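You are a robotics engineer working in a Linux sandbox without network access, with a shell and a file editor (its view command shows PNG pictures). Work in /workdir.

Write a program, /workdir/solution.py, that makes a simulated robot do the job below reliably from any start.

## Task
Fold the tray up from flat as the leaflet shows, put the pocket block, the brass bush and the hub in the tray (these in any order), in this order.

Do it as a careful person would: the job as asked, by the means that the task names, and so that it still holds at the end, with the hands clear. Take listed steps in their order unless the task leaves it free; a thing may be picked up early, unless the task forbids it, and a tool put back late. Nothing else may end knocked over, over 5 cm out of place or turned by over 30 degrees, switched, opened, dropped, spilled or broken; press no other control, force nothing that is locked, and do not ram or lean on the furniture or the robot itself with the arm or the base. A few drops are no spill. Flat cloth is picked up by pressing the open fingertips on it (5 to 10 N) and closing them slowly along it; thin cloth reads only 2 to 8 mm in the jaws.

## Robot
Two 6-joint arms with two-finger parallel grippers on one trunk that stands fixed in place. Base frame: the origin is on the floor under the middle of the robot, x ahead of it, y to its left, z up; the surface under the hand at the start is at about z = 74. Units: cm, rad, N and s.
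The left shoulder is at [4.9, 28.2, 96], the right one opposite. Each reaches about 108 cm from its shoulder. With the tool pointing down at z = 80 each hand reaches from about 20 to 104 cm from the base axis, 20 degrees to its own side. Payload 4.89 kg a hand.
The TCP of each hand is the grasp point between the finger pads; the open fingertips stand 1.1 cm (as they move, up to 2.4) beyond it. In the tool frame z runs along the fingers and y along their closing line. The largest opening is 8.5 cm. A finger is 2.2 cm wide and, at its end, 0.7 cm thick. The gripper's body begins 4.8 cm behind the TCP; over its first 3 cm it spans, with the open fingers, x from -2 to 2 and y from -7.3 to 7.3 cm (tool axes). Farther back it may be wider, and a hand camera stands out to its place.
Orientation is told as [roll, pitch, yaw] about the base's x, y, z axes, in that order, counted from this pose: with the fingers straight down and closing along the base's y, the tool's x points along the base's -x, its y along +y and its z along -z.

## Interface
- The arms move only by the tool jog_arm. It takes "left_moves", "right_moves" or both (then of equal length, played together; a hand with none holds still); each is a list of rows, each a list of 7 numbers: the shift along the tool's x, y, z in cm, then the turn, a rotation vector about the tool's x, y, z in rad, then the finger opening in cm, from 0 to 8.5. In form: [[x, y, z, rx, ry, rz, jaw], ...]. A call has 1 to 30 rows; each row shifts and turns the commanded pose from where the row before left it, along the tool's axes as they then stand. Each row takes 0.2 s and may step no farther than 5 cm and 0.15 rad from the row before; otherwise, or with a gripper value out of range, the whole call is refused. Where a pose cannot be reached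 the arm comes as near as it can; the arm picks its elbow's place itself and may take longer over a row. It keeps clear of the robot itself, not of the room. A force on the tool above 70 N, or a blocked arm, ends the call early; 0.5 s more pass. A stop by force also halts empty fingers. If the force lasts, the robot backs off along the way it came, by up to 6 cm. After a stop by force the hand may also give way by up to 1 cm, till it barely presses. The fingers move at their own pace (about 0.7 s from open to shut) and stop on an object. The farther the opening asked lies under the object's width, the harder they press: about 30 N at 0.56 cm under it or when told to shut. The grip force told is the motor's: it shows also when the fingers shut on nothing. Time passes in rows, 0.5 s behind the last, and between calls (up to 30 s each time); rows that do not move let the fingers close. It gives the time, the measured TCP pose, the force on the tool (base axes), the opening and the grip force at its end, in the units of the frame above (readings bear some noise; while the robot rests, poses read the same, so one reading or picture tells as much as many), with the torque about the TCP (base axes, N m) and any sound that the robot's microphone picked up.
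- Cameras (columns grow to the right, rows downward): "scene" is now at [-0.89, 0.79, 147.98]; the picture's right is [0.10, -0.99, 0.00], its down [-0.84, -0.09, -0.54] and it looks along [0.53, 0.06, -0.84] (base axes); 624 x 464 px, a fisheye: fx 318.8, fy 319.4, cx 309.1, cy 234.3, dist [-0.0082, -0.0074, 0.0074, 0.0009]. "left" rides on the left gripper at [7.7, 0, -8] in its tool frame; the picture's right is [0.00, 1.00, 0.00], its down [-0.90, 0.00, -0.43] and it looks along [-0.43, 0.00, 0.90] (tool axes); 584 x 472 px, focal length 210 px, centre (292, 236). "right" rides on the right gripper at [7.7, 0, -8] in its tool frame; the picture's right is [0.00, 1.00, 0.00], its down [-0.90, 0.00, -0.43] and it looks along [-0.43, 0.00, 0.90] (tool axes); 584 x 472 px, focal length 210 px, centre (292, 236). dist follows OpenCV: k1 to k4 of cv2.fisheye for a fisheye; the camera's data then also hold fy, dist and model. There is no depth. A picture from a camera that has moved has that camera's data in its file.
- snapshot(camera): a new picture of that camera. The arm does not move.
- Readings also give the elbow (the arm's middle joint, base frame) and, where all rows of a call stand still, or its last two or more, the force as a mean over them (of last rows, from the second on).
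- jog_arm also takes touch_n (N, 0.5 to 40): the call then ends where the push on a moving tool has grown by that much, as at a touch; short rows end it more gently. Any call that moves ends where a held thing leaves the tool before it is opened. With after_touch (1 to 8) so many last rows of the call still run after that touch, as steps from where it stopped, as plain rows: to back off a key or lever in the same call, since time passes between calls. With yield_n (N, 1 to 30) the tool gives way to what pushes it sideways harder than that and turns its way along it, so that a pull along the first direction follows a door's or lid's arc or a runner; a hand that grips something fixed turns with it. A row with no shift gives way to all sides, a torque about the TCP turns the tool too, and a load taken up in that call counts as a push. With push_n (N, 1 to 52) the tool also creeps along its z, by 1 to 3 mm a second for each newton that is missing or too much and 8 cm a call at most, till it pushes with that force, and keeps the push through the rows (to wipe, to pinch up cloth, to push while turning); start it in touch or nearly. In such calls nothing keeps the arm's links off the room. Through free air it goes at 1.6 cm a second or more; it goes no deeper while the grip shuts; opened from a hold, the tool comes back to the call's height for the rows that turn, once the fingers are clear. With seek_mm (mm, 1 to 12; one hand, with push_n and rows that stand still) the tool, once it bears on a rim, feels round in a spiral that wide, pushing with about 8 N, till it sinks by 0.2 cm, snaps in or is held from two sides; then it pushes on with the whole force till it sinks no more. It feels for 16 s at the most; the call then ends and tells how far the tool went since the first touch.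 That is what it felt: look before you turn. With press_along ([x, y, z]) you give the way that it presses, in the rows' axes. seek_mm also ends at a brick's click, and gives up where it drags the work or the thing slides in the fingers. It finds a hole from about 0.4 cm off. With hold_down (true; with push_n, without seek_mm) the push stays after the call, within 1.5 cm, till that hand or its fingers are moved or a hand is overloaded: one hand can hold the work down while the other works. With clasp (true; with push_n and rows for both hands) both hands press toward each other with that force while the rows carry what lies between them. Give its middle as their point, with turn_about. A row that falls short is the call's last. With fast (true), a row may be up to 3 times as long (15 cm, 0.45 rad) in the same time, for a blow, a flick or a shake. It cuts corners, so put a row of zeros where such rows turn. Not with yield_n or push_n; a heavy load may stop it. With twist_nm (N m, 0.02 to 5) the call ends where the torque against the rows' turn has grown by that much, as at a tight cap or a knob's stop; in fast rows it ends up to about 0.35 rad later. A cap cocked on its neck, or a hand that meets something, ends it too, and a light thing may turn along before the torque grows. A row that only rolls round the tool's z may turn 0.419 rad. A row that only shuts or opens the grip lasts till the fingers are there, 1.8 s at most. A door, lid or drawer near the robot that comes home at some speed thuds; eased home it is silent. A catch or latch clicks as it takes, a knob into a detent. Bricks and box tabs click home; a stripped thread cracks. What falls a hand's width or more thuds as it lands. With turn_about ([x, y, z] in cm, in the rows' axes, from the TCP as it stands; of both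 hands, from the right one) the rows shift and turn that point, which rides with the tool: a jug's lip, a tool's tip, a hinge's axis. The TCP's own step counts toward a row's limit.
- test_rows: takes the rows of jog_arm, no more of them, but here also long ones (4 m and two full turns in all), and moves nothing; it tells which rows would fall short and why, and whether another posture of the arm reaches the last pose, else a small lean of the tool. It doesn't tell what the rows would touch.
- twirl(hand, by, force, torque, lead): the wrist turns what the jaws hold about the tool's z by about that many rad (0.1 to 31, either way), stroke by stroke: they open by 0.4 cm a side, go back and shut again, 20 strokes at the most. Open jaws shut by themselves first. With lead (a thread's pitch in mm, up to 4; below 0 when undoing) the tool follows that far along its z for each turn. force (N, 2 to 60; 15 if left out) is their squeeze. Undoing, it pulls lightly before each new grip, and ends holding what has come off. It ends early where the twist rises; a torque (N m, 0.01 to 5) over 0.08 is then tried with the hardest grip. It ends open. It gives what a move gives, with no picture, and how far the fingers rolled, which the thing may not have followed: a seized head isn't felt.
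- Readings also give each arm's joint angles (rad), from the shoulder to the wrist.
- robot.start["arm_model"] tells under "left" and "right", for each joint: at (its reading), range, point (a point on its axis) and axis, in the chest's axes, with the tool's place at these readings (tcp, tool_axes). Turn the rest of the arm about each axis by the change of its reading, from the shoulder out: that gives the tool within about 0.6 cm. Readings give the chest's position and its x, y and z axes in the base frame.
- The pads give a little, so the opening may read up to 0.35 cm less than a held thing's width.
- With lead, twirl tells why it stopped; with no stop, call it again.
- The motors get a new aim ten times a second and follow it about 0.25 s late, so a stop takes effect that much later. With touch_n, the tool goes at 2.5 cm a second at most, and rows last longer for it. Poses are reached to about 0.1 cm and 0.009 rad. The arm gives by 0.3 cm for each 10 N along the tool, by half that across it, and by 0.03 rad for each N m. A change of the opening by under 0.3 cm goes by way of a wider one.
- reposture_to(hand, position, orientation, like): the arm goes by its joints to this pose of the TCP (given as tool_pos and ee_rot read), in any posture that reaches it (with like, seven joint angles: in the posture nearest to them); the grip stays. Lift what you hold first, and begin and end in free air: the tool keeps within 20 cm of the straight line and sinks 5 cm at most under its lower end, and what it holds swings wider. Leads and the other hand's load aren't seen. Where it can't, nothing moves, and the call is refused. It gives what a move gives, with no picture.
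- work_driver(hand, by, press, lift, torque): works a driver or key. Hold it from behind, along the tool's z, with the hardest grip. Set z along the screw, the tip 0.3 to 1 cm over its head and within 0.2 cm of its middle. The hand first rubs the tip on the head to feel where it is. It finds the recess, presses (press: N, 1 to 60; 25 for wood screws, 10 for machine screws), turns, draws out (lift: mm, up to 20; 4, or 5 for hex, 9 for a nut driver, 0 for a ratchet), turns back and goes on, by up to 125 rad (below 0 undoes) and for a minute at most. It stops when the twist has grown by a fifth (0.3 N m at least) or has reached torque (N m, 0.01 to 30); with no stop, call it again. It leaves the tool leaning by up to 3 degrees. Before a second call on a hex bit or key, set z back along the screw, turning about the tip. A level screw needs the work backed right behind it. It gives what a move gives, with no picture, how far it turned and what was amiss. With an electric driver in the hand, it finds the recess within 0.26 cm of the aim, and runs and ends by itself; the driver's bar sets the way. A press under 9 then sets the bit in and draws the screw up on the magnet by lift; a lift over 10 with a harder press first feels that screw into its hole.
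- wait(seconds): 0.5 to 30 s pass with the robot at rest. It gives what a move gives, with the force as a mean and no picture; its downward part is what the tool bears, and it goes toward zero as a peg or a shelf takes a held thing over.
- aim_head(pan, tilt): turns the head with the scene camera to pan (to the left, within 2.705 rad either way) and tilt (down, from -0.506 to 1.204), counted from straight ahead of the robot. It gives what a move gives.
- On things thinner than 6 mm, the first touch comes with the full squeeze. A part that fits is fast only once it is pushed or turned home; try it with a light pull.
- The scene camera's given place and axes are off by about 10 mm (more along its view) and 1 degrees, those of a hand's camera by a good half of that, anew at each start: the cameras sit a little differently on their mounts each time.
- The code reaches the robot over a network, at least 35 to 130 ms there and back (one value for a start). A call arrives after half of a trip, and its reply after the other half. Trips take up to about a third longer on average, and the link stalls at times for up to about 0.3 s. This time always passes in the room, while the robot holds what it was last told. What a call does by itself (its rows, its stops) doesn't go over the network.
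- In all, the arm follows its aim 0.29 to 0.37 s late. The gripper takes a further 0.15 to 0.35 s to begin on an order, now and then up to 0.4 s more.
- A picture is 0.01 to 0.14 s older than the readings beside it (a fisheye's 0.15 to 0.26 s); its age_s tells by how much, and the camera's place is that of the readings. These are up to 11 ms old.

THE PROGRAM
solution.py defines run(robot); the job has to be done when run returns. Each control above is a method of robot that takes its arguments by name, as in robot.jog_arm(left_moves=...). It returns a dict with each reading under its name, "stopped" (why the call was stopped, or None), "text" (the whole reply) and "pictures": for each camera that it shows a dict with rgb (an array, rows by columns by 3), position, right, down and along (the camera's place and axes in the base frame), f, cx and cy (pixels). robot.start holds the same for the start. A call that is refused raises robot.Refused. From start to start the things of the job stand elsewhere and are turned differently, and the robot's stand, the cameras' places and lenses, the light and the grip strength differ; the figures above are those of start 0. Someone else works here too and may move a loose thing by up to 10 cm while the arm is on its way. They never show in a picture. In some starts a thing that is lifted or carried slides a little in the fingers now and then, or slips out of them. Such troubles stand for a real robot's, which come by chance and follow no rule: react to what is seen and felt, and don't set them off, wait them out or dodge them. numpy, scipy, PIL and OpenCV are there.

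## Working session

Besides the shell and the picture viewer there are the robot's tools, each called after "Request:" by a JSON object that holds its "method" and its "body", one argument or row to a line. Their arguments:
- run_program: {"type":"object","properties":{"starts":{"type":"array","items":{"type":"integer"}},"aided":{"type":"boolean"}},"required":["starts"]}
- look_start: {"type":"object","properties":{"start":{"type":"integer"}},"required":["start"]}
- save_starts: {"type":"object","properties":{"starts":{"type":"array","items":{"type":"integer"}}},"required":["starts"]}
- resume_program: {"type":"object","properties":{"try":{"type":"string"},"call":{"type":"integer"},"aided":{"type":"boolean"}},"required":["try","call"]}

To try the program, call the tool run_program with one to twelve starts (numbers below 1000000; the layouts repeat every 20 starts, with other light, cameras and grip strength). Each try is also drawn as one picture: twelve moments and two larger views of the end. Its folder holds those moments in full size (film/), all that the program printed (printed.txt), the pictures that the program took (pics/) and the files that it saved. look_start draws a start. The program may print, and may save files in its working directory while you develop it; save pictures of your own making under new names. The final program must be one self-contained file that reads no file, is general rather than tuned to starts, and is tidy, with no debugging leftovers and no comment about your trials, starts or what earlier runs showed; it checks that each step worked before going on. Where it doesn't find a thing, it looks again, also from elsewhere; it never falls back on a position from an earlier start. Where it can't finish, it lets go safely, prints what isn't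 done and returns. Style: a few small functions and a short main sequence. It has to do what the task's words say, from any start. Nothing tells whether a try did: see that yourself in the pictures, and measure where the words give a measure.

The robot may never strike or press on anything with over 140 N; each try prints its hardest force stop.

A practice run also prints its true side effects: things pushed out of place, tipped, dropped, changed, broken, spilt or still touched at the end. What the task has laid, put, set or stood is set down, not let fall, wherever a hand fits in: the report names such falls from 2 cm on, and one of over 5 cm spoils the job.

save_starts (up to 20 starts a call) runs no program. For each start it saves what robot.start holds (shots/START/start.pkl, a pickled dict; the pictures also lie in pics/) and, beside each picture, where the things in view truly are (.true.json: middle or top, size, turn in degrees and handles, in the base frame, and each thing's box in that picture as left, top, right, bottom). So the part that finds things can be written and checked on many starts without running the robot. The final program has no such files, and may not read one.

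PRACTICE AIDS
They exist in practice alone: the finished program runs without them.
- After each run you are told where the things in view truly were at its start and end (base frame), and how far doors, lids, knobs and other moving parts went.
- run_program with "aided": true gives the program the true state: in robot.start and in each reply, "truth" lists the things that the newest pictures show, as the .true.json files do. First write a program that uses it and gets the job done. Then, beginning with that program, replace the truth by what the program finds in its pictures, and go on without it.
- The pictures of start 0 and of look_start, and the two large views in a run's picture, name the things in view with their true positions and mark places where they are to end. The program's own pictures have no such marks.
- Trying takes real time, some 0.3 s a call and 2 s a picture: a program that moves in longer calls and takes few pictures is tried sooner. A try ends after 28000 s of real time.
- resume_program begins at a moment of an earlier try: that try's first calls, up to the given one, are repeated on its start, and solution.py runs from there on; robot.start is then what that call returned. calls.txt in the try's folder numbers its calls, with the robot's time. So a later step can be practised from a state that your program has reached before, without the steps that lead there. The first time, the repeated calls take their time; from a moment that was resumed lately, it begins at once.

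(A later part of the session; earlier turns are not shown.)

Request:
{"method": "run_program", "body": {
  "starts": [113,114,115,116,117,118,119],
  "aided": false
}}

```text
start 113: the program ran to its end; ended at 639 s after 304 calls; force stops 0; side effects: none; picture: runs/057_start113/film.png
truly, at the start (base frame, cm): tray middle [63.9, -27.5, 74.1], turned -116.0 degrees; pocket block middle [68.1, 22.8, 75.1], turned -86.0 degrees; tray inside top [64.2, -27.7, 74.3], turned -116.0 degrees; brass bush middle [68.9, -56.3, 75.6], turned -178.0 degrees; hub middle [79.9, -38.6, 75.3], turned 92.0 degrees; tray right inner wall middle [55.5, -44.7, 74.1], turned to 0.0 degrees (shut 90.0, open 0.0); tray right wall top middle [56.7, -42.2, 74.1], turned to 0.0 degrees (shut 90.0, open 0.0); tray left front ear middle [62.0, -11.9, 74.1], turned to 0.0 degrees (shut 90.0, open 0.0); tray right outer wall middle [58.0, -39.6, 74.1], turned to 0.0 degrees (shut 90.0, open 0.0); tray right back ear middle [65.8, -43.2, 74.1], turned to 0.0 degrees (shut 90.0, open 0.0); tray right front ear middle [50.4, -35.6, 74.1], turned to 0.0 degrees (shut 90.0, open 0.0); tray left inner wall middle [72.3, -10.3, 74.1], turned to 0.0 degrees (shut 90.0, open 0.0); tray left wall top middle [71.0, -12.9, 74.1], turned to 0.0 degrees (shut 90.0, open 0.0); tray left outer wall middle [69.7, -15.5, 74.1], turned to 0.0 degrees (shut 90.0, open 0.0); tray front wall middle [56.0, -23.7, 74.1], turned to 0.0 degrees (shut 90.0, open 0.0); tray back wall middle [71.7, -31.4, 74.1], turned to 0.0 degrees (shut 90.0, open 0.0)
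truly, at the end (base frame, cm): tray middle [63.5, -27.5, 74.1], turned -116.0 degrees; pocket block middle [65.5, -23.8, 75.4], turned -26.0 degrees; tray inside top [63.8, -27.7, 74.3], turned -116.0 degrees; brass bush middle [64.2, -32.6, 75.9], turned -178.0 degrees; hub middle [60.0, -30.3, 75.6], turned 91.0 degrees; tray right wall top middle [58.8, -37.0, 79.2], turned to 92.7 degrees (shut 90.0, open 0.0); tray right outer wall middle [58.7, -37.3, 76.7], turned to 89.4 degrees (shut 90.0, open 0.0); tray right back ear middle [61.9, -38.5, 76.6], turned to 89.5 degrees (shut 90.0, open 0.0); tray right inner wall middle [59.0, -36.6, 76.7], turned to 86.5 degrees (shut 90.0, open 0.0); tray right front ear middle [55.7, -35.5, 76.6], turned to 89.5 degrees (shut 90.0, open 0.0); tray left front ear middle [65.0, -16.6, 76.6], turned to 89.5 degrees (shut 90.0, open 0.0); tray left wall top middle [68.1, -18.1, 79.2], turned to 90.9 degrees (shut 90.0, open 0.0); tray left outer wall middle [68.3, -17.8, 76.7], turned to 89.4 degrees (shut 90.0, open 0.0); tray left inner wall middle [68.0, -18.4, 76.7], turned to 88.3 degrees (shut 90.0, open 0.0); tray front wall middle [57.9, -24.8, 76.7], turned to 89.6 degrees (shut 90.0, open 0.0); tray left back ear middle [71.2, -19.6, 76.6], turned to 89.5 degrees (shut 90.0, open 0.0)
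truly, parts that move: tray right inner wall turns from 90 (shut) to 0 (open) degrees: 0 at the start, 0 to 105 on the way, 86.5 at the end; tray right wall top turns from 90 (shut) to 0 (open) degrees: 0 at the start, 0 to 99.2 on the way, 92.7 at the end; tray left front ear turns from 90 (shut) to 0 (open) degrees: 0 at the start, 0 to 152.4 on the way, 89.5 at the end; tray right outer wall turns from 90 (shut) to 0 (open) degrees: 0 at the start, -0.2 to 90.5 on the way, 89.4 at the end; tray right back ear turns from 90 (shut) to 0 (open) degrees: 0 at the start, -0.1 to 152.5 on the way, 89.5 at the end; tray right front ear turns from 90 (shut) to 0 (open) degrees: 0 at the start, 0 to 152.3 on the way, 89.5 at the end; tray left inner wall turns from 90 (shut) to 0 (open) degrees: 0 at the start, 0 to 104.6 on the way, 88.3 at the end; tray left wall top turns from 90 (shut) to 0 (open) degrees: 0 at the start, 0 to 99.7 on the way, 90.9 at the end
The tray is folded and filled.

start 114: the program ran to its end; ended at 668 s after 317 calls; force stops 0; side effects: none; picture: runs/057_start114/film.png
truly, at the start (base frame, cm): tray middle [57.1, 0.2, 74.1], turned 44.0 degrees; pocket block middle [60.4, 33.7, 75.1], turned 7.0 degrees; tray inside top [56.8, 0.5, 74.3], turned 44.0 degrees; brass bush middle [58.6, -32.9, 75.6], turned -86.0 degrees; hub middle [60.8, -22.6, 75.3], turned -22.0 degrees; tray right back ear middle [60.7, 15.6, 74.1], turned to 0.0 degrees (shut 90.0, open 0.0); tray right inner wall middle [70.9, 13.5, 74.1], turned to 0.0 degrees (shut 90.0, open 0.0); tray left front ear middle [53.5, -15.1, 74.1], turned to 0.0 degrees (shut 90.0, open 0.0); tray right wall top middle [68.9, 11.5, 74.1], turned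 to 0.0 degrees (shut 90.0, open 0.0); tray right outer wall middle [66.8, 9.5, 74.1], turned to 0.0 degrees (shut 90.0, open 0.0); tray front wall middle [63.1, -6.1, 74.1], turned to 0.0 degrees (shut 90.0, open 0.0); tray back wall middle [51.1, 6.6, 74.1], turned to 0.0 degrees (shut 90.0, open 0.0); tray left outer wall middle [47.4, -9.0, 74.1], turned to 0.0 degrees (shut 90.0, open 0.0); tray left wall top middle [45.3, -11.0, 74.1], turned to 0.0 degrees (shut 90.0, open 0.0); tray right front ear middle [72.6, 3.2, 74.1], turned to 0.0 degrees (shut 90.0, open 0.0); tray left inner wall middle [43.3, -13.0, 74.1], turned to 0.0 degrees (shut 90.0, open 0.0)
truly, at the end (base frame, cm): tray middle [56.8, 0.0, 74.1], turned 43.0 degrees; pocket block middle [60.0, 2.9, 75.4], turned -47.0 degrees; tray inside top [56.6, 0.3, 74.3], turned 43.0 degrees; brass bush middle [55.8, -5.4, 75.9], turned -86.0 degrees; hub middle [52.3, -1.4, 75.6], turned -22.0 degrees; tray left front ear middle [51.6, -9.8, 76.7], turned to 89.5 degrees (shut 90.0, open 0.0); tray left wall top middle [49.2, -7.2, 79.2], turned to 92.1 degrees (shut 90.0, open 0.0); tray left outer wall middle [48.9, -7.4, 76.7], turned to 89.4 degrees (shut 90.0, open 0.0); tray left inner wall middle [49.4, -6.9, 76.7], turned to 87.1 degrees (shut 90.0, open 0.0); tray right wall top middle [64.5, 7.2, 79.2], turned to 90.9 degrees (shut 90.0, open 0.0); tray back wall middle [52.6, 4.6, 76.7], turned to 87.2 degrees (shut 90.0, open 0.0); tray left back ear middle [46.7, -4.6, 76.7], turned to 89.5 degrees (shut 90.0, open 0.0); tray right outer wall middle [64.8, 7.5, 76.7], turned to 89.4 degrees (shut 90.0, open 0.0); tray right inner wall middle [64.2, 7.0, 76.7], turned to 88.3 degrees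 (shut 90.0, open 0.0); tray front wall middle [61.1, -4.6, 76.7], turned to 87.1 degrees (shut 90.0, open 0.0)
truly, parts that move: tray right back ear turns from 90 (shut) to 0 (open) degrees: 0 at the start, -0.8 to 150.7 on the way, 89.5 at the end; tray right inner wall turns from 90 (shut) to 0 (open) degrees: 0 at the start, 0 to 109.2 on the way, 88.3 at the end; tray left front ear turns from 90 (shut) to 0 (open) degrees: 0 at the start, -1.7 to 152.7 on the way, 89.5 at the end; tray right wall top turns from 90 (shut) to 0 (open) degrees: 0 at the start, 0 to 99.5 on the way, 90.9 at the end; tray right outer wall turns from 90 (shut) to 0 (open) degrees: 0 at the start, -0.2 to 90.5 on the way, 89.4 at the end; tray front wall turns from 90 (shut) to 0 (open) degrees: 0 at the start, 0 to 135.1 on the way, 87.1 at the end; tray back wall turns from 90 (shut) to 0 (open) degrees: 0 at the start, 0 to 134.6 on the way, 87.2 at the end; tray left outer wall turns from 90 (shut) to 0 (open) degrees: 0 at the start, -0.2 to 90.6 on the way, 89.4 at the end
put the pocket block in the tray: the fingers missed the pocket block
The tray is folded and filled.

start 115: the program ran to its end; ended at 672 s after 327 calls; force stops 0; side effects: none; picture: runs/057_start115/film.png
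truly, at the start (base frame, cm): tray middle [50.4, -5.1, 74.1], turned 73.0 degrees; pocket block middle [46.2, 35.0, 75.1], turned -34.0 degrees; tray inside top [50.0, -5.0, 74.3], turned 73.0 degrees; brass bush middle [49.0, -38.9, 75.6], turned 106.0 degrees; hub middle [36.7, -25.8, 75.3], turned 20.0 degrees; tray right outer wall middle [54.3, 7.7, 74.1], turned to 0.0 degrees (shut 90.0, open 0.0); tray right wall top middle [55.1, 10.5, 74.1], turned to 0.0 degrees (shut 90.0, open 0.0); tray right inner wall middle [55.9, 13.2, 74.1], turned to 0.0 degrees (shut 90.0, open 0.0); tray right front ear middle [62.4, 5.0, 74.1], turned to 0.0 degrees (shut 90.0, open 0.0); tray right back ear middle [46.0, 10.0, 74.1], turned to 0.0 degrees (shut 90.0, open 0.0); tray left front ear middle [54.7, -20.2, 74.1], turned to 0.0 degrees (shut 90.0, open 0.0); tray front wall middle [58.7, -7.6, 74.1], turned to 0.0 degrees (shut 90.0, open 0.0); tray left inner wall middle [44.8, -23.4, 74.1], turned to 0.0 degrees (shut 90.0, open 0.0); tray back wall middle [42.0, -2.6, 74.1], turned to 0.0 degrees (shut 90.0, open 0.0); tray left wall top middle [45.6, -20.7, 74.1], turned to 0.0 degrees (shut 90.0, open 0.0); tray left outer wall middle [46.5, -17.9, 74.1], turned to 0.0 degrees (shut 90.0, open 0.0)
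truly, at the end (base frame, cm): tray middle [50.2, -5.2, 74.1], turned 73.0 degrees; pocket block middle [51.5, -0.9, 75.4], turned -17.0 degrees; tray inside top [49.8, -5.1, 74.3], turned 73.0 degrees; brass bush middle [51.9, -10.2, 75.9], turned 106.0 degrees; hub middle [47.1, -8.4, 75.6], turned 37.0 degrees; tray right wall top middle [53.2, 4.9, 79.3], turned to 88.7 degrees (shut 90.0, open 0.0); tray left wall top middle [47.2, -15.3, 79.2], turned to 91.5 degrees (shut 90.0, open 0.0); tray left front ear middle [50.6, -16.3, 76.7], turned to 89.5 degrees (shut 90.0, open 0.0); tray right outer wall middle [53.3, 5.2, 76.7], turned to 89.4 degrees (shut 90.0, open 0.0); tray left outer wall middle [47.1, -15.6, 76.7], turned to 89.4 degrees (shut 90.0, open 0.0); tray right inner wall middle [53.1, 4.5, 76.8], turned to 90.5 degrees (shut 90.0, open 0.0); tray left inner wall middle [47.3, -14.9, 76.7], turned to 87.7 degrees (shut 90.0, open 0.0); tray right front ear middle [56.6, 3.9, 76.7], turned to 89.5 degrees (shut 90.0, open 0.0); tray left back ear middle [43.8, -14.3, 76.7], turned to 89.5 degrees (shut 90.0, open 0.0); tray back wall middle [44.2, -3.4, 76.7], turned to 88.2 degrees (shut 90.0, open 0.0); tray front wall middle [56.2, -7.0, 76.7], turned to 87.2 degrees (shut 90.0, open 0.0)
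truly, parts that move: tray right outer wall turns from 90 (shut) to 0 (open) degrees: 0 at the start, -0.2 to 90.5 on the way, 89.4 at the end; tray right wall top turns from 90 (shut) to 0 (open) degrees: 0 at the start, 0 to 98.5 on the way, 88.7 at the end; tray right inner wall turns from 90 (shut) to 0 (open) degrees: 0 at the start, 0 to 108.5 on the way, 90.5 at the end; tray right front ear turns from 90 (shut) to 0 (open) degrees: 0 at the start, -1.2 to 147 on the way, 89.5 at the end; tray right back ear turns from 90 (shut) to 0 (open) degrees: 0 at the start, 0 to 152.3 on the way, 89.5 at the end; tray left front ear turns from 90 (shut) to 0 (open) degrees: 0 at the start, -1.2 to 148 on the way, 89.5 at the end; tray front wall turns from 90 (shut) to 0 (open) degrees: 0 at the start, 0 to 134.7 on the way, 87.2 at the end; tray left inner wall turns from 90 (shut) to 0 (open) degrees: 0 at the start, 0 to 108.7 on the way, 87.7 at the end
The tray is folded and filled.

start 116: the program ran to its end; ended at 666 s after 326 calls; force stops 0; side effects: none; picture: runs/057_start116/film.png
truly, at the start (base frame, cm): tray middle [62.9, -1.8, 74.1], turned -92.0 degrees; pocket block middle [62.9, 33.9, 75.1], turned -114.0 degrees; tray inside top [63.3, -1.8, 74.3], turned -92.0 degrees; brass bush middle [67.7, -25.4, 75.6], turned 93.0 degrees; hub middle [53.3, -32.5, 75.3], turned -36.0 degrees; tray left wall top middle [63.6, 14.5, 74.1], turned to 0.0 degrees (shut 90.0, open 0.0); tray left outer wall middle [63.4, 11.6, 74.1], turned to 0.0 degrees (shut 90.0, open 0.0); tray left inner wall middle [63.7, 17.3, 74.1], turned to 0.0 degrees (shut 90.0, open 0.0); tray left front ear middle [54.9, 11.7, 74.1], turned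 to 0.0 degrees (shut 90.0, open 0.0); tray left back ear middle [72.0, 11.0, 74.1], turned to 0.0 degrees (shut 90.0, open 0.0); tray front wall middle [54.2, -1.5, 74.1], turned to 0.0 degrees (shut 90.0, open 0.0); tray right inner wall middle [62.1, -20.9, 74.1], turned to 0.0 degrees (shut 90.0, open 0.0); tray back wall middle [71.6, -2.2, 74.1], turned to 0.0 degrees (shut 90.0, open 0.0); tray right wall top middle [62.2, -18.1, 74.1], turned to 0.0 degrees (shut 90.0, open 0.0); tray right back ear middle [70.9, -15.3, 74.1], turned to 0.0 degrees (shut 90.0, open 0.0); tray right outer wall middle [62.4, -15.2, 74.1], turned to 0.0 degrees (shut 90.0, open 0.0)
truly, at the end (base frame, cm): tray middle [63.1, -1.5, 74.1], turned -92.0 degrees; pocket block middle [63.3, 3.1, 75.4], turned 178.0 degrees; tray inside top [63.5, -1.5, 74.3], turned -92.0 degrees; brass bush middle [66.2, -6.0, 75.9], turned 92.0 degrees; hub middle [60.7, -5.9, 75.6], turned -36.0 degrees; tray right wall top middle [62.7, -12.0, 79.2], turned to 92.7 degrees (shut 90.0, open 0.0); tray left wall top middle [63.6, 9.0, 79.2], turned to 90.1 degrees (shut 90.0, open 0.0); tray right front ear middle [59.3, -11.9, 76.5], turned to 89.5 degrees (shut 90.0, open 0.0); tray right outer wall middle [62.7, -12.4, 76.7], turned to 89.4 degrees (shut 90.0, open 0.0); tray left outer wall middle [63.6, 9.3, 76.7], turned to 89.4 degrees (shut 90.0, open 0.0); tray right inner wall middle [62.7, -11.7, 76.7], turned to 86.4 degrees (shut 90.0, open 0.0); tray left inner wall middle [63.5, 8.6, 76.7], turned to 89.1 degrees (shut 90.0, open 0.0); tray right back ear middle [66.2, -12.2, 76.6], turned to 89.5 degrees (shut 90.0, open 0.0); tray front wall middle [57.0, -1.3, 76.7], turned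 to 90.5 degrees (shut 90.0, open 0.0)
truly, parts that move: tray left wall top turns from 90 (shut) to 0 (open) degrees: 0 at the start, 0 to 98.4 on the way, 90.1 at the end; tray left outer wall turns from 90 (shut) to 0 (open) degrees: 0 at the start, -0.2 to 90.6 on the way, 89.4 at the end; tray left inner wall turns from 90 (shut) to 0 (open) degrees: 0 at the start, 0 to 108.5 on the way, 89.1 at the end; tray left front ear turns from 90 (shut) to 0 (open) degrees: 0 at the start, -1.8 to 151.8 on the way, 89.5 at the end; tray left back ear turns from 90 (shut) to 0 (open) degrees: 0 at the start, 0 to 154.8 on the way, 89.5 at the end; tray front wall turns from 90 (shut) to 0 (open) degrees: 0 at the start, 0 to 135.1 on the way, 90.5 at the end; tray right inner wall turns from 90 (shut) to 0 (open) degrees: 0 at the start, 0 to 101.3 on the way, 86.4 at the end; tray back wall turns from 90 (shut) to 0 (open) degrees: 0 at the start, 0 to 133.9 on the way, 88.4 at the end
The tray is folded and filled.

start 117: the program ran to its end; ended at 673 s after 318 calls; force stops 0; side effects: none; picture: runs/057_start117/film.png
truly, at the start (base frame, cm): tray middle [64.4, 2.4, 74.1], turned 96.0 degrees; pocket block middle [71.7, 29.7, 75.1], turned 55.0 degrees; tray inside top [64.0, 2.4, 74.3], turned 96.0 degrees; brass bush middle [66.2, -27.2, 75.6], turned -104.0 degrees; hub middle [87.6, -31.8, 75.3], turned 17.0 degrees; tray right inner wall middle [62.4, 21.4, 74.1], turned to 0.0 degrees (shut 90.0, open 0.0); tray right wall top middle [62.7, 18.6, 74.1], turned to 0.0 degrees (shut 90.0, open 0.0); tray right outer wall middle [63.0, 15.8, 74.1], turned to 0.0 degrees (shut 90.0, open 0.0); tray right back ear middle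 [54.4, 14.7, 74.1], turned to 0.0 degrees (shut 90.0, open 0.0); tray right front ear middle [71.5, 16.4, 74.1], turned to 0.0 degrees (shut 90.0, open 0.0); tray left inner wall middle [66.3, -16.6, 74.1], turned to 0.0 degrees (shut 90.0, open 0.0); tray left wall top middle [66.1, -13.8, 74.1], turned to 0.0 degrees (shut 90.0, open 0.0); tray left back ear middle [57.2, -11.6, 74.1], turned to 0.0 degrees (shut 90.0, open 0.0); tray left outer wall middle [65.7, -10.9, 74.1], turned to 0.0 degrees (shut 90.0, open 0.0); tray back wall middle [55.7, 1.5, 74.1], turned to 0.0 degrees (shut 90.0, open 0.0); tray left front ear middle [74.3, -9.8, 74.1], turned to 0.0 degrees (shut 90.0, open 0.0)
truly, at the end (base frame, cm): tray middle [63.9, 2.2, 74.1], turned 97.0 degrees; pocket block middle [63.5, 6.5, 75.4], turned 7.0 degrees; tray inside top [63.5, 2.2, 74.3], turned 97.0 degrees; brass bush middle [67.5, -1.6, 75.9], turned -81.0 degrees; hub middle [62.3, -2.1, 75.6], turned 17.0 degrees; tray right wall top middle [62.7, 12.7, 79.2], turned to 90.9 degrees (shut 90.0, open 0.0); tray left back ear middle [61.6, -8.6, 76.7], turned to 89.5 degrees (shut 90.0, open 0.0); tray left wall top middle [65.2, -8.2, 79.2], turned to 90.8 degrees (shut 90.0, open 0.0); tray right outer wall middle [62.6, 13.0, 76.7], turned to 89.4 degrees (shut 90.0, open 0.0); tray right inner wall middle [62.7, 12.3, 76.7], turned to 88.3 degrees (shut 90.0, open 0.0); tray left outer wall middle [65.2, -8.6, 76.7], turned to 89.4 degrees (shut 90.0, open 0.0); tray right front ear middle [66.2, 13.1, 76.7], turned to 89.5 degrees (shut 90.0, open 0.0); tray left inner wall middle [65.1, -7.8, 76.7], turned to 88.4 degrees (shut 90.0, open 0.0); tray left front ear middle [68.7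, -7.8, 76.7], turned to 89.5 degrees (shut 90.0, open 0.0); tray back wall middle [57.7, 1.5, 76.7], turned to 88.0 degrees (shut 90.0, open 0.0)
truly, parts that move: tray right inner wall turns from 90 (shut) to 0 (open) degrees: 0 at the start, 0 to 99.1 on the way, 88.3 at the end; tray right wall top turns from 90 (shut) to 0 (open) degrees: 0 at the start, 0 to 98.6 on the way, 90.9 at the end; tray right outer wall turns from 90 (shut) to 0 (open) degrees: 0 at the start, -0.2 to 90.5 on the way, 89.4 at the end; tray right back ear turns from 90 (shut) to 0 (open) degrees: 0 at the start, -1.1 to 149.2 on the way, 89.5 at the end; tray right front ear turns from 90 (shut) to 0 (open) degrees: 0 at the start, -3.3 to 153.2 on the way, 89.5 at the end; tray left inner wall turns from 90 (shut) to 0 (open) degrees: 0 at the start, 0 to 108.5 on the way, 88.4 at the end; tray left wall top turns from 90 (shut) to 0 (open) degrees: 0 at the start, 0 to 98.7 on the way, 90.8 at the end; tray left back ear turns from 90 (shut) to 0 (open) degrees: 0 at the start, -1.1 to 151.9 on the way, 89.5 at the end
put the brass bush in the tray: the brass bush slipped out
The tray is folded and filled.

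start 118: the program ran to its end; ended at 714 s after 340 calls; force stops 0; side effects: none; picture: runs/057_start118/film.png
truly, at the start (base frame, cm): tray middle [64.5, -14.9, 74.1], turned 78.0 degrees; pocket block middle [64.0, 20.3, 75.1], turned 67.0 degrees; tray inside top [64.1, -14.9, 74.3], turned 78.0 degrees; brass bush middle [47.9, -27.3, 75.6], turned 162.0 degrees; hub middle [59.2, -41.5, 75.3], turned 136.0 degrees; tray right back ear middle [58.8, -0.3, 74.1], turned to 0.0 degrees (shut 90.0, open 0.0); tray right inner wall middle [68.4, 3.8, 74.1], turned to 0.0 degrees (shut 90.0, open 0.0); tray right wall top middle [67.8, 1.0, 74.1], turned to 0.0 degrees (shut 90.0, open 0.0); tray right outer wall middle [67.2, -1.8, 74.1], turned to 0.0 degrees (shut 90.0, open 0.0); tray left back ear middle [53.5, -26.2, 74.1], turned to 0.0 degrees (shut 90.0, open 0.0); tray left inner wall middle [60.7, -33.7, 74.1], turned to 0.0 degrees (shut 90.0, open 0.0); tray left wall top middle [61.3, -30.9, 74.1], turned to 0.0 degrees (shut 90.0, open 0.0); tray left outer wall middle [61.9, -28.1, 74.1], turned to 0.0 degrees (shut 90.0, open 0.0); tray right front ear middle [75.6, -3.7, 74.1], turned to 0.0 degrees (shut 90.0, open 0.0); tray back wall middle [56.0, -13.2, 74.1], turned to 0.0 degrees (shut 90.0, open 0.0); tray left front ear middle [70.3, -29.6, 74.1], turned to 0.0 degrees (shut 90.0, open 0.0)
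truly, at the end (base frame, cm): tray middle [64.4, -15.2, 74.1], turned 78.0 degrees; pocket block middle [65.2, -11.0, 75.4], turned -11.0 degrees; tray inside top [64.0, -15.1, 74.3], turned 78.0 degrees; brass bush middle [66.5, -19.9, 75.9], turned 155.0 degrees; hub middle [61.4, -18.8, 75.6], turned 91.0 degrees; tray left wall top middle [62.2, -25.5, 79.2], turned to 92.7 degrees (shut 90.0, open 0.0); tray left back ear middle [58.8, -24.8, 76.6], turned to 89.5 degrees (shut 90.0, open 0.0); tray left outer wall middle [62.2, -25.8, 76.7], turned to 89.4 degrees (shut 90.0, open 0.0); tray left inner wall middle [62.3, -25.1, 76.7], turned to 86.5 degrees (shut 90.0, open 0.0); tray right wall top middle [66.5, -4.9, 79.2], turned to 89.3 degrees (shut 90.0, open 0.0); tray left front ear middle [65.7, -26.2, 76.7], turned to 89.5 degrees (shut 90.0, open 0.0); tray right outer wall middle [66.5, -4.5, 76.7], turned to 89.4 degrees (shut 90.0, open 0.0); tray right inner wall middle [66.4, -5.2, 76.7], turned to 89.9 degrees (shut 90.0, open 0.0); tray right front ear middle [70.0, -5.6, 76.7], turned to 89.5 degrees (shut 90.0, open 0.0); tray back wall middle [58.3, -13.9, 76.7], turned to 89.0 degrees (shut 90.0, open 0.0)
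truly, parts that move: tray right back ear turns from 90 (shut) to 0 (open) degrees: 0 at the start, 0 to 150.3 on the way, 89.5 at the end; tray right inner wall turns from 90 (shut) to 0 (open) degrees: 0 at the start, 0 to 99.9 on the way, 89.9 at the end; tray right wall top turns from 90 (shut) to 0 (open) degrees: 0 at the start, 0 to 98.7 on the way, 89.3 at the end; tray right outer wall turns from 90 (shut) to 0 (open) degrees: 0 at the start, -0.2 to 90.5 on the way, 89.4 at the end; tray left back ear turns from 90 (shut) to 0 (open) degrees: 0 at the start, 0 to 150.5 on the way, 89.5 at the end; tray left inner wall turns from 90 (shut) to 0 (open) degrees: 0 at the start, 0 to 110 on the way, 86.5 at the end; tray left wall top turns from 90 (shut) to 0 (open) degrees: 0 at the start, 0 to 99.5 on the way, 92.7 at the end; tray left outer wall turns from 90 (shut) to 0 (open) degrees: 0 at the start, -0.1 to 90.6 on the way, 89.4 at the end
The tray is folded and filled.

start 119: the program ran to its end; ended at 695 s after 322 calls; force stops 0; side effects: none; picture: runs/057_start119/film.png
truly, at the start (base frame, cm): tray middle [56.0, 0.9, 74.1], turned -116.0 degrees; pocket block middle [65.7, 35.1, 75.1], turned 12.0 degrees; tray inside top [56.3, 0.7, 74.3], turned -116.0 degrees; brass bush middle [44.4, -22.2, 75.6], turned -158.0 degrees; hub middle [71.7, -38.8, 75.3], turned 158.0 degrees; tray left inner wall middle [64.3, 18.1, 74.1], turned to 0.0 degrees (shut 90.0, open 0.0); tray left wall top middle [63.1, 15.5, 74.1], turned to 0.0 degrees (shut 90.0, open 0.0); tray left front ear middle [54.0, 16.5, 74.1], turned to 0.0 degrees (shut 90.0, open 0.0); tray left outer wall middle [61.8, 12.9, 74.1], turned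 to 0.0 degrees (shut 90.0, open 0.0); tray left back ear middle [69.4, 9.0, 74.1], turned to 0.0 degrees (shut 90.0, open 0.0); tray right back ear middle [57.9, -14.8, 74.1], turned to 0.0 degrees (shut 90.0, open 0.0); tray right inner wall middle [47.6, -16.4, 74.1], turned to 0.0 degrees (shut 90.0, open 0.0); tray right wall top middle [48.9, -13.8, 74.1], turned to 0.0 degrees (shut 90.0, open 0.0); tray right outer wall middle [50.1, -11.2, 74.1], turned to 0.0 degrees (shut 90.0, open 0.0); tray front wall middle [48.1, 4.7, 74.1], turned to 0.0 degrees (shut 90.0, open 0.0); tray right front ear middle [42.5, -7.3, 74.1], turned to 0.0 degrees (shut 90.0, open 0.0)
truly, at the end (base frame, cm): tray middle [55.5, 0.7, 74.1], turned -116.0 degrees; pocket block middle [57.4, 4.3, 75.4], turned -26.0 degrees; tray inside top [55.8, 0.5, 74.3], turned -116.0 degrees; brass bush middle [56.4, -4.7, 75.9], turned -161.0 degrees; hub middle [51.6, -2.1, 75.6], turned 157.0 degrees; tray right wall top middle [50.8, -8.8, 79.2], turned to 90.6 degrees (shut 90.0, open 0.0); tray right back ear middle [54.0, -10.3, 76.6], turned to 89.5 degrees (shut 90.0, open 0.0); tray right outer wall middle [50.7, -9.1, 76.7], turned to 89.4 degrees (shut 90.0, open 0.0); tray right inner wall middle [51.0, -8.4, 76.7], turned to 88.6 degrees (shut 90.0, open 0.0); tray left wall top middle [60.1, 10.1, 79.2], turned to 91.1 degrees (shut 90.0, open 0.0); tray right front ear middle [47.7, -7.3, 76.6], turned to 89.5 degrees (shut 90.0, open 0.0); tray left outer wall middle [60.2, 10.4, 76.7], turned to 89.4 degrees (shut 90.0, open 0.0); tray left inner wall middle [59.9, 9.8, 76.7], turned to 88.1 degrees (shut 90.0, open 0.0); tray left back ear middle [63.2, 8.5, 76.6],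 turned to 89.5 degrees (shut 90.0, open 0.0); tray front wall middle [49.9, 3.4, 76.7], turned to 89.6 degrees (shut 90.0, open 0.0); tray back wall middle [61.0, -2.1, 76.7], turned to 88.5 degrees (shut 90.0, open 0.0)
truly, parts that move: tray left inner wall turns from 90 (shut) to 0 (open) degrees: 0 at the start, 0 to 105.2 on the way, 88.1 at the end; tray left wall top turns from 90 (shut) to 0 (open) degrees: 0 at the start, 0 to 98.6 on the way, 91.1 at the end; tray left front ear turns from 90 (shut) to 0 (open) degrees: 0 at the start, 0 to 148.8 on the way, 89.5 at the end; tray left outer wall turns from 90 (shut) to 0 (open) degrees: 0 at the start, 0 to 90.5 on the way, 89.4 at the end; tray left back ear turns from 90 (shut) to 0 (open) degrees: 0 at the start, -0.4 to 155 on the way, 89.5 at the end; tray right back ear turns from 90 (shut) to 0 (open) degrees: 0 at the start, -0.4 to 152.5 on the way, 89.5 at the end; tray right inner wall turns from 90 (shut) to 0 (open) degrees: 0 at the start, 0 to 108.1 on the way, 88.6 at the end; tray right wall top turns from 90 (shut) to 0 (open) degrees: 0 at the start, -0.3 to 99.1 on the way, 90.6 at the end
The tray is folded and filled.
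```

```bash
cd /workdir; md5sum solution.py; wc -l solution.py; ls; ls dev; cat dev/ends.py
```

```text
e2fa3afa8491215bbd08da759b74d1de  solution.py
1249 solution.py
__pycache__
dev
mine
pics
runs
shots
solution.py
src
start0
truth_tab.py
build.sh
c1.py
c2.py
data.py
e1.py
e2.py
ends.py
fold1.py
fold2.py
fold3.py
lib0.py
lib1.py
mont.py
p0.py
p1.py
p2.py
p3.py
pics.py
resume_head.py
show.py
solution_v4_final.py
src_v1
src_v2
src_v3
src_v4
src_v5
truths.py
tucks.py
v1.py
v2.py
v3.py
v4.py
vt.py
import sys,glob,cv2,numpy as np
ims=[]
for r in sys.argv[1:]:
    d=glob.glob(f'/workdir/runs/*_start{r}')[-1] if '_' not in r else '/workdir/runs/'+r
    f=sorted(glob.glob(d+'/pics/*_right.png'))[-1]
    im=cv2.imread(f)[90:390,110:480]
    im=cv2.resize(im,None,fx=1.4,fy=1.4,interpolation=cv2.INTER_CUBIC)
    cv2.putText(im,r,(5,22),0,0.8,(0,255,255),2); ims.append(im)
while len(ims)%3: ims.append(np.zeros_like(ims[0]))
cv2.imwrite('/workdir/mine/ends.png',np.vstack([np.hstack(ims[i:i+3]) for i in range(0,len(ims),3)]))
```

```bash
cd /workdir; cp solution.py dev/solution_v5_final.py; md5sum dev/solution_v*_final.py; ls runs | tail -12; python dev/ends.py 113 114 115 116 117 118 119
```

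```text
6fc4eba4b8c81a1013d71c786a1fecf5  dev/solution_v4_final.py
e2fa3afa8491215bbd08da759b74d1de  dev/solution_v5_final.py
055_start111
056_start102
056_start106
056_start107
056_start111
057_start113
057_start114
057_start115
057_start116
057_start117
057_start118
057_start119
```

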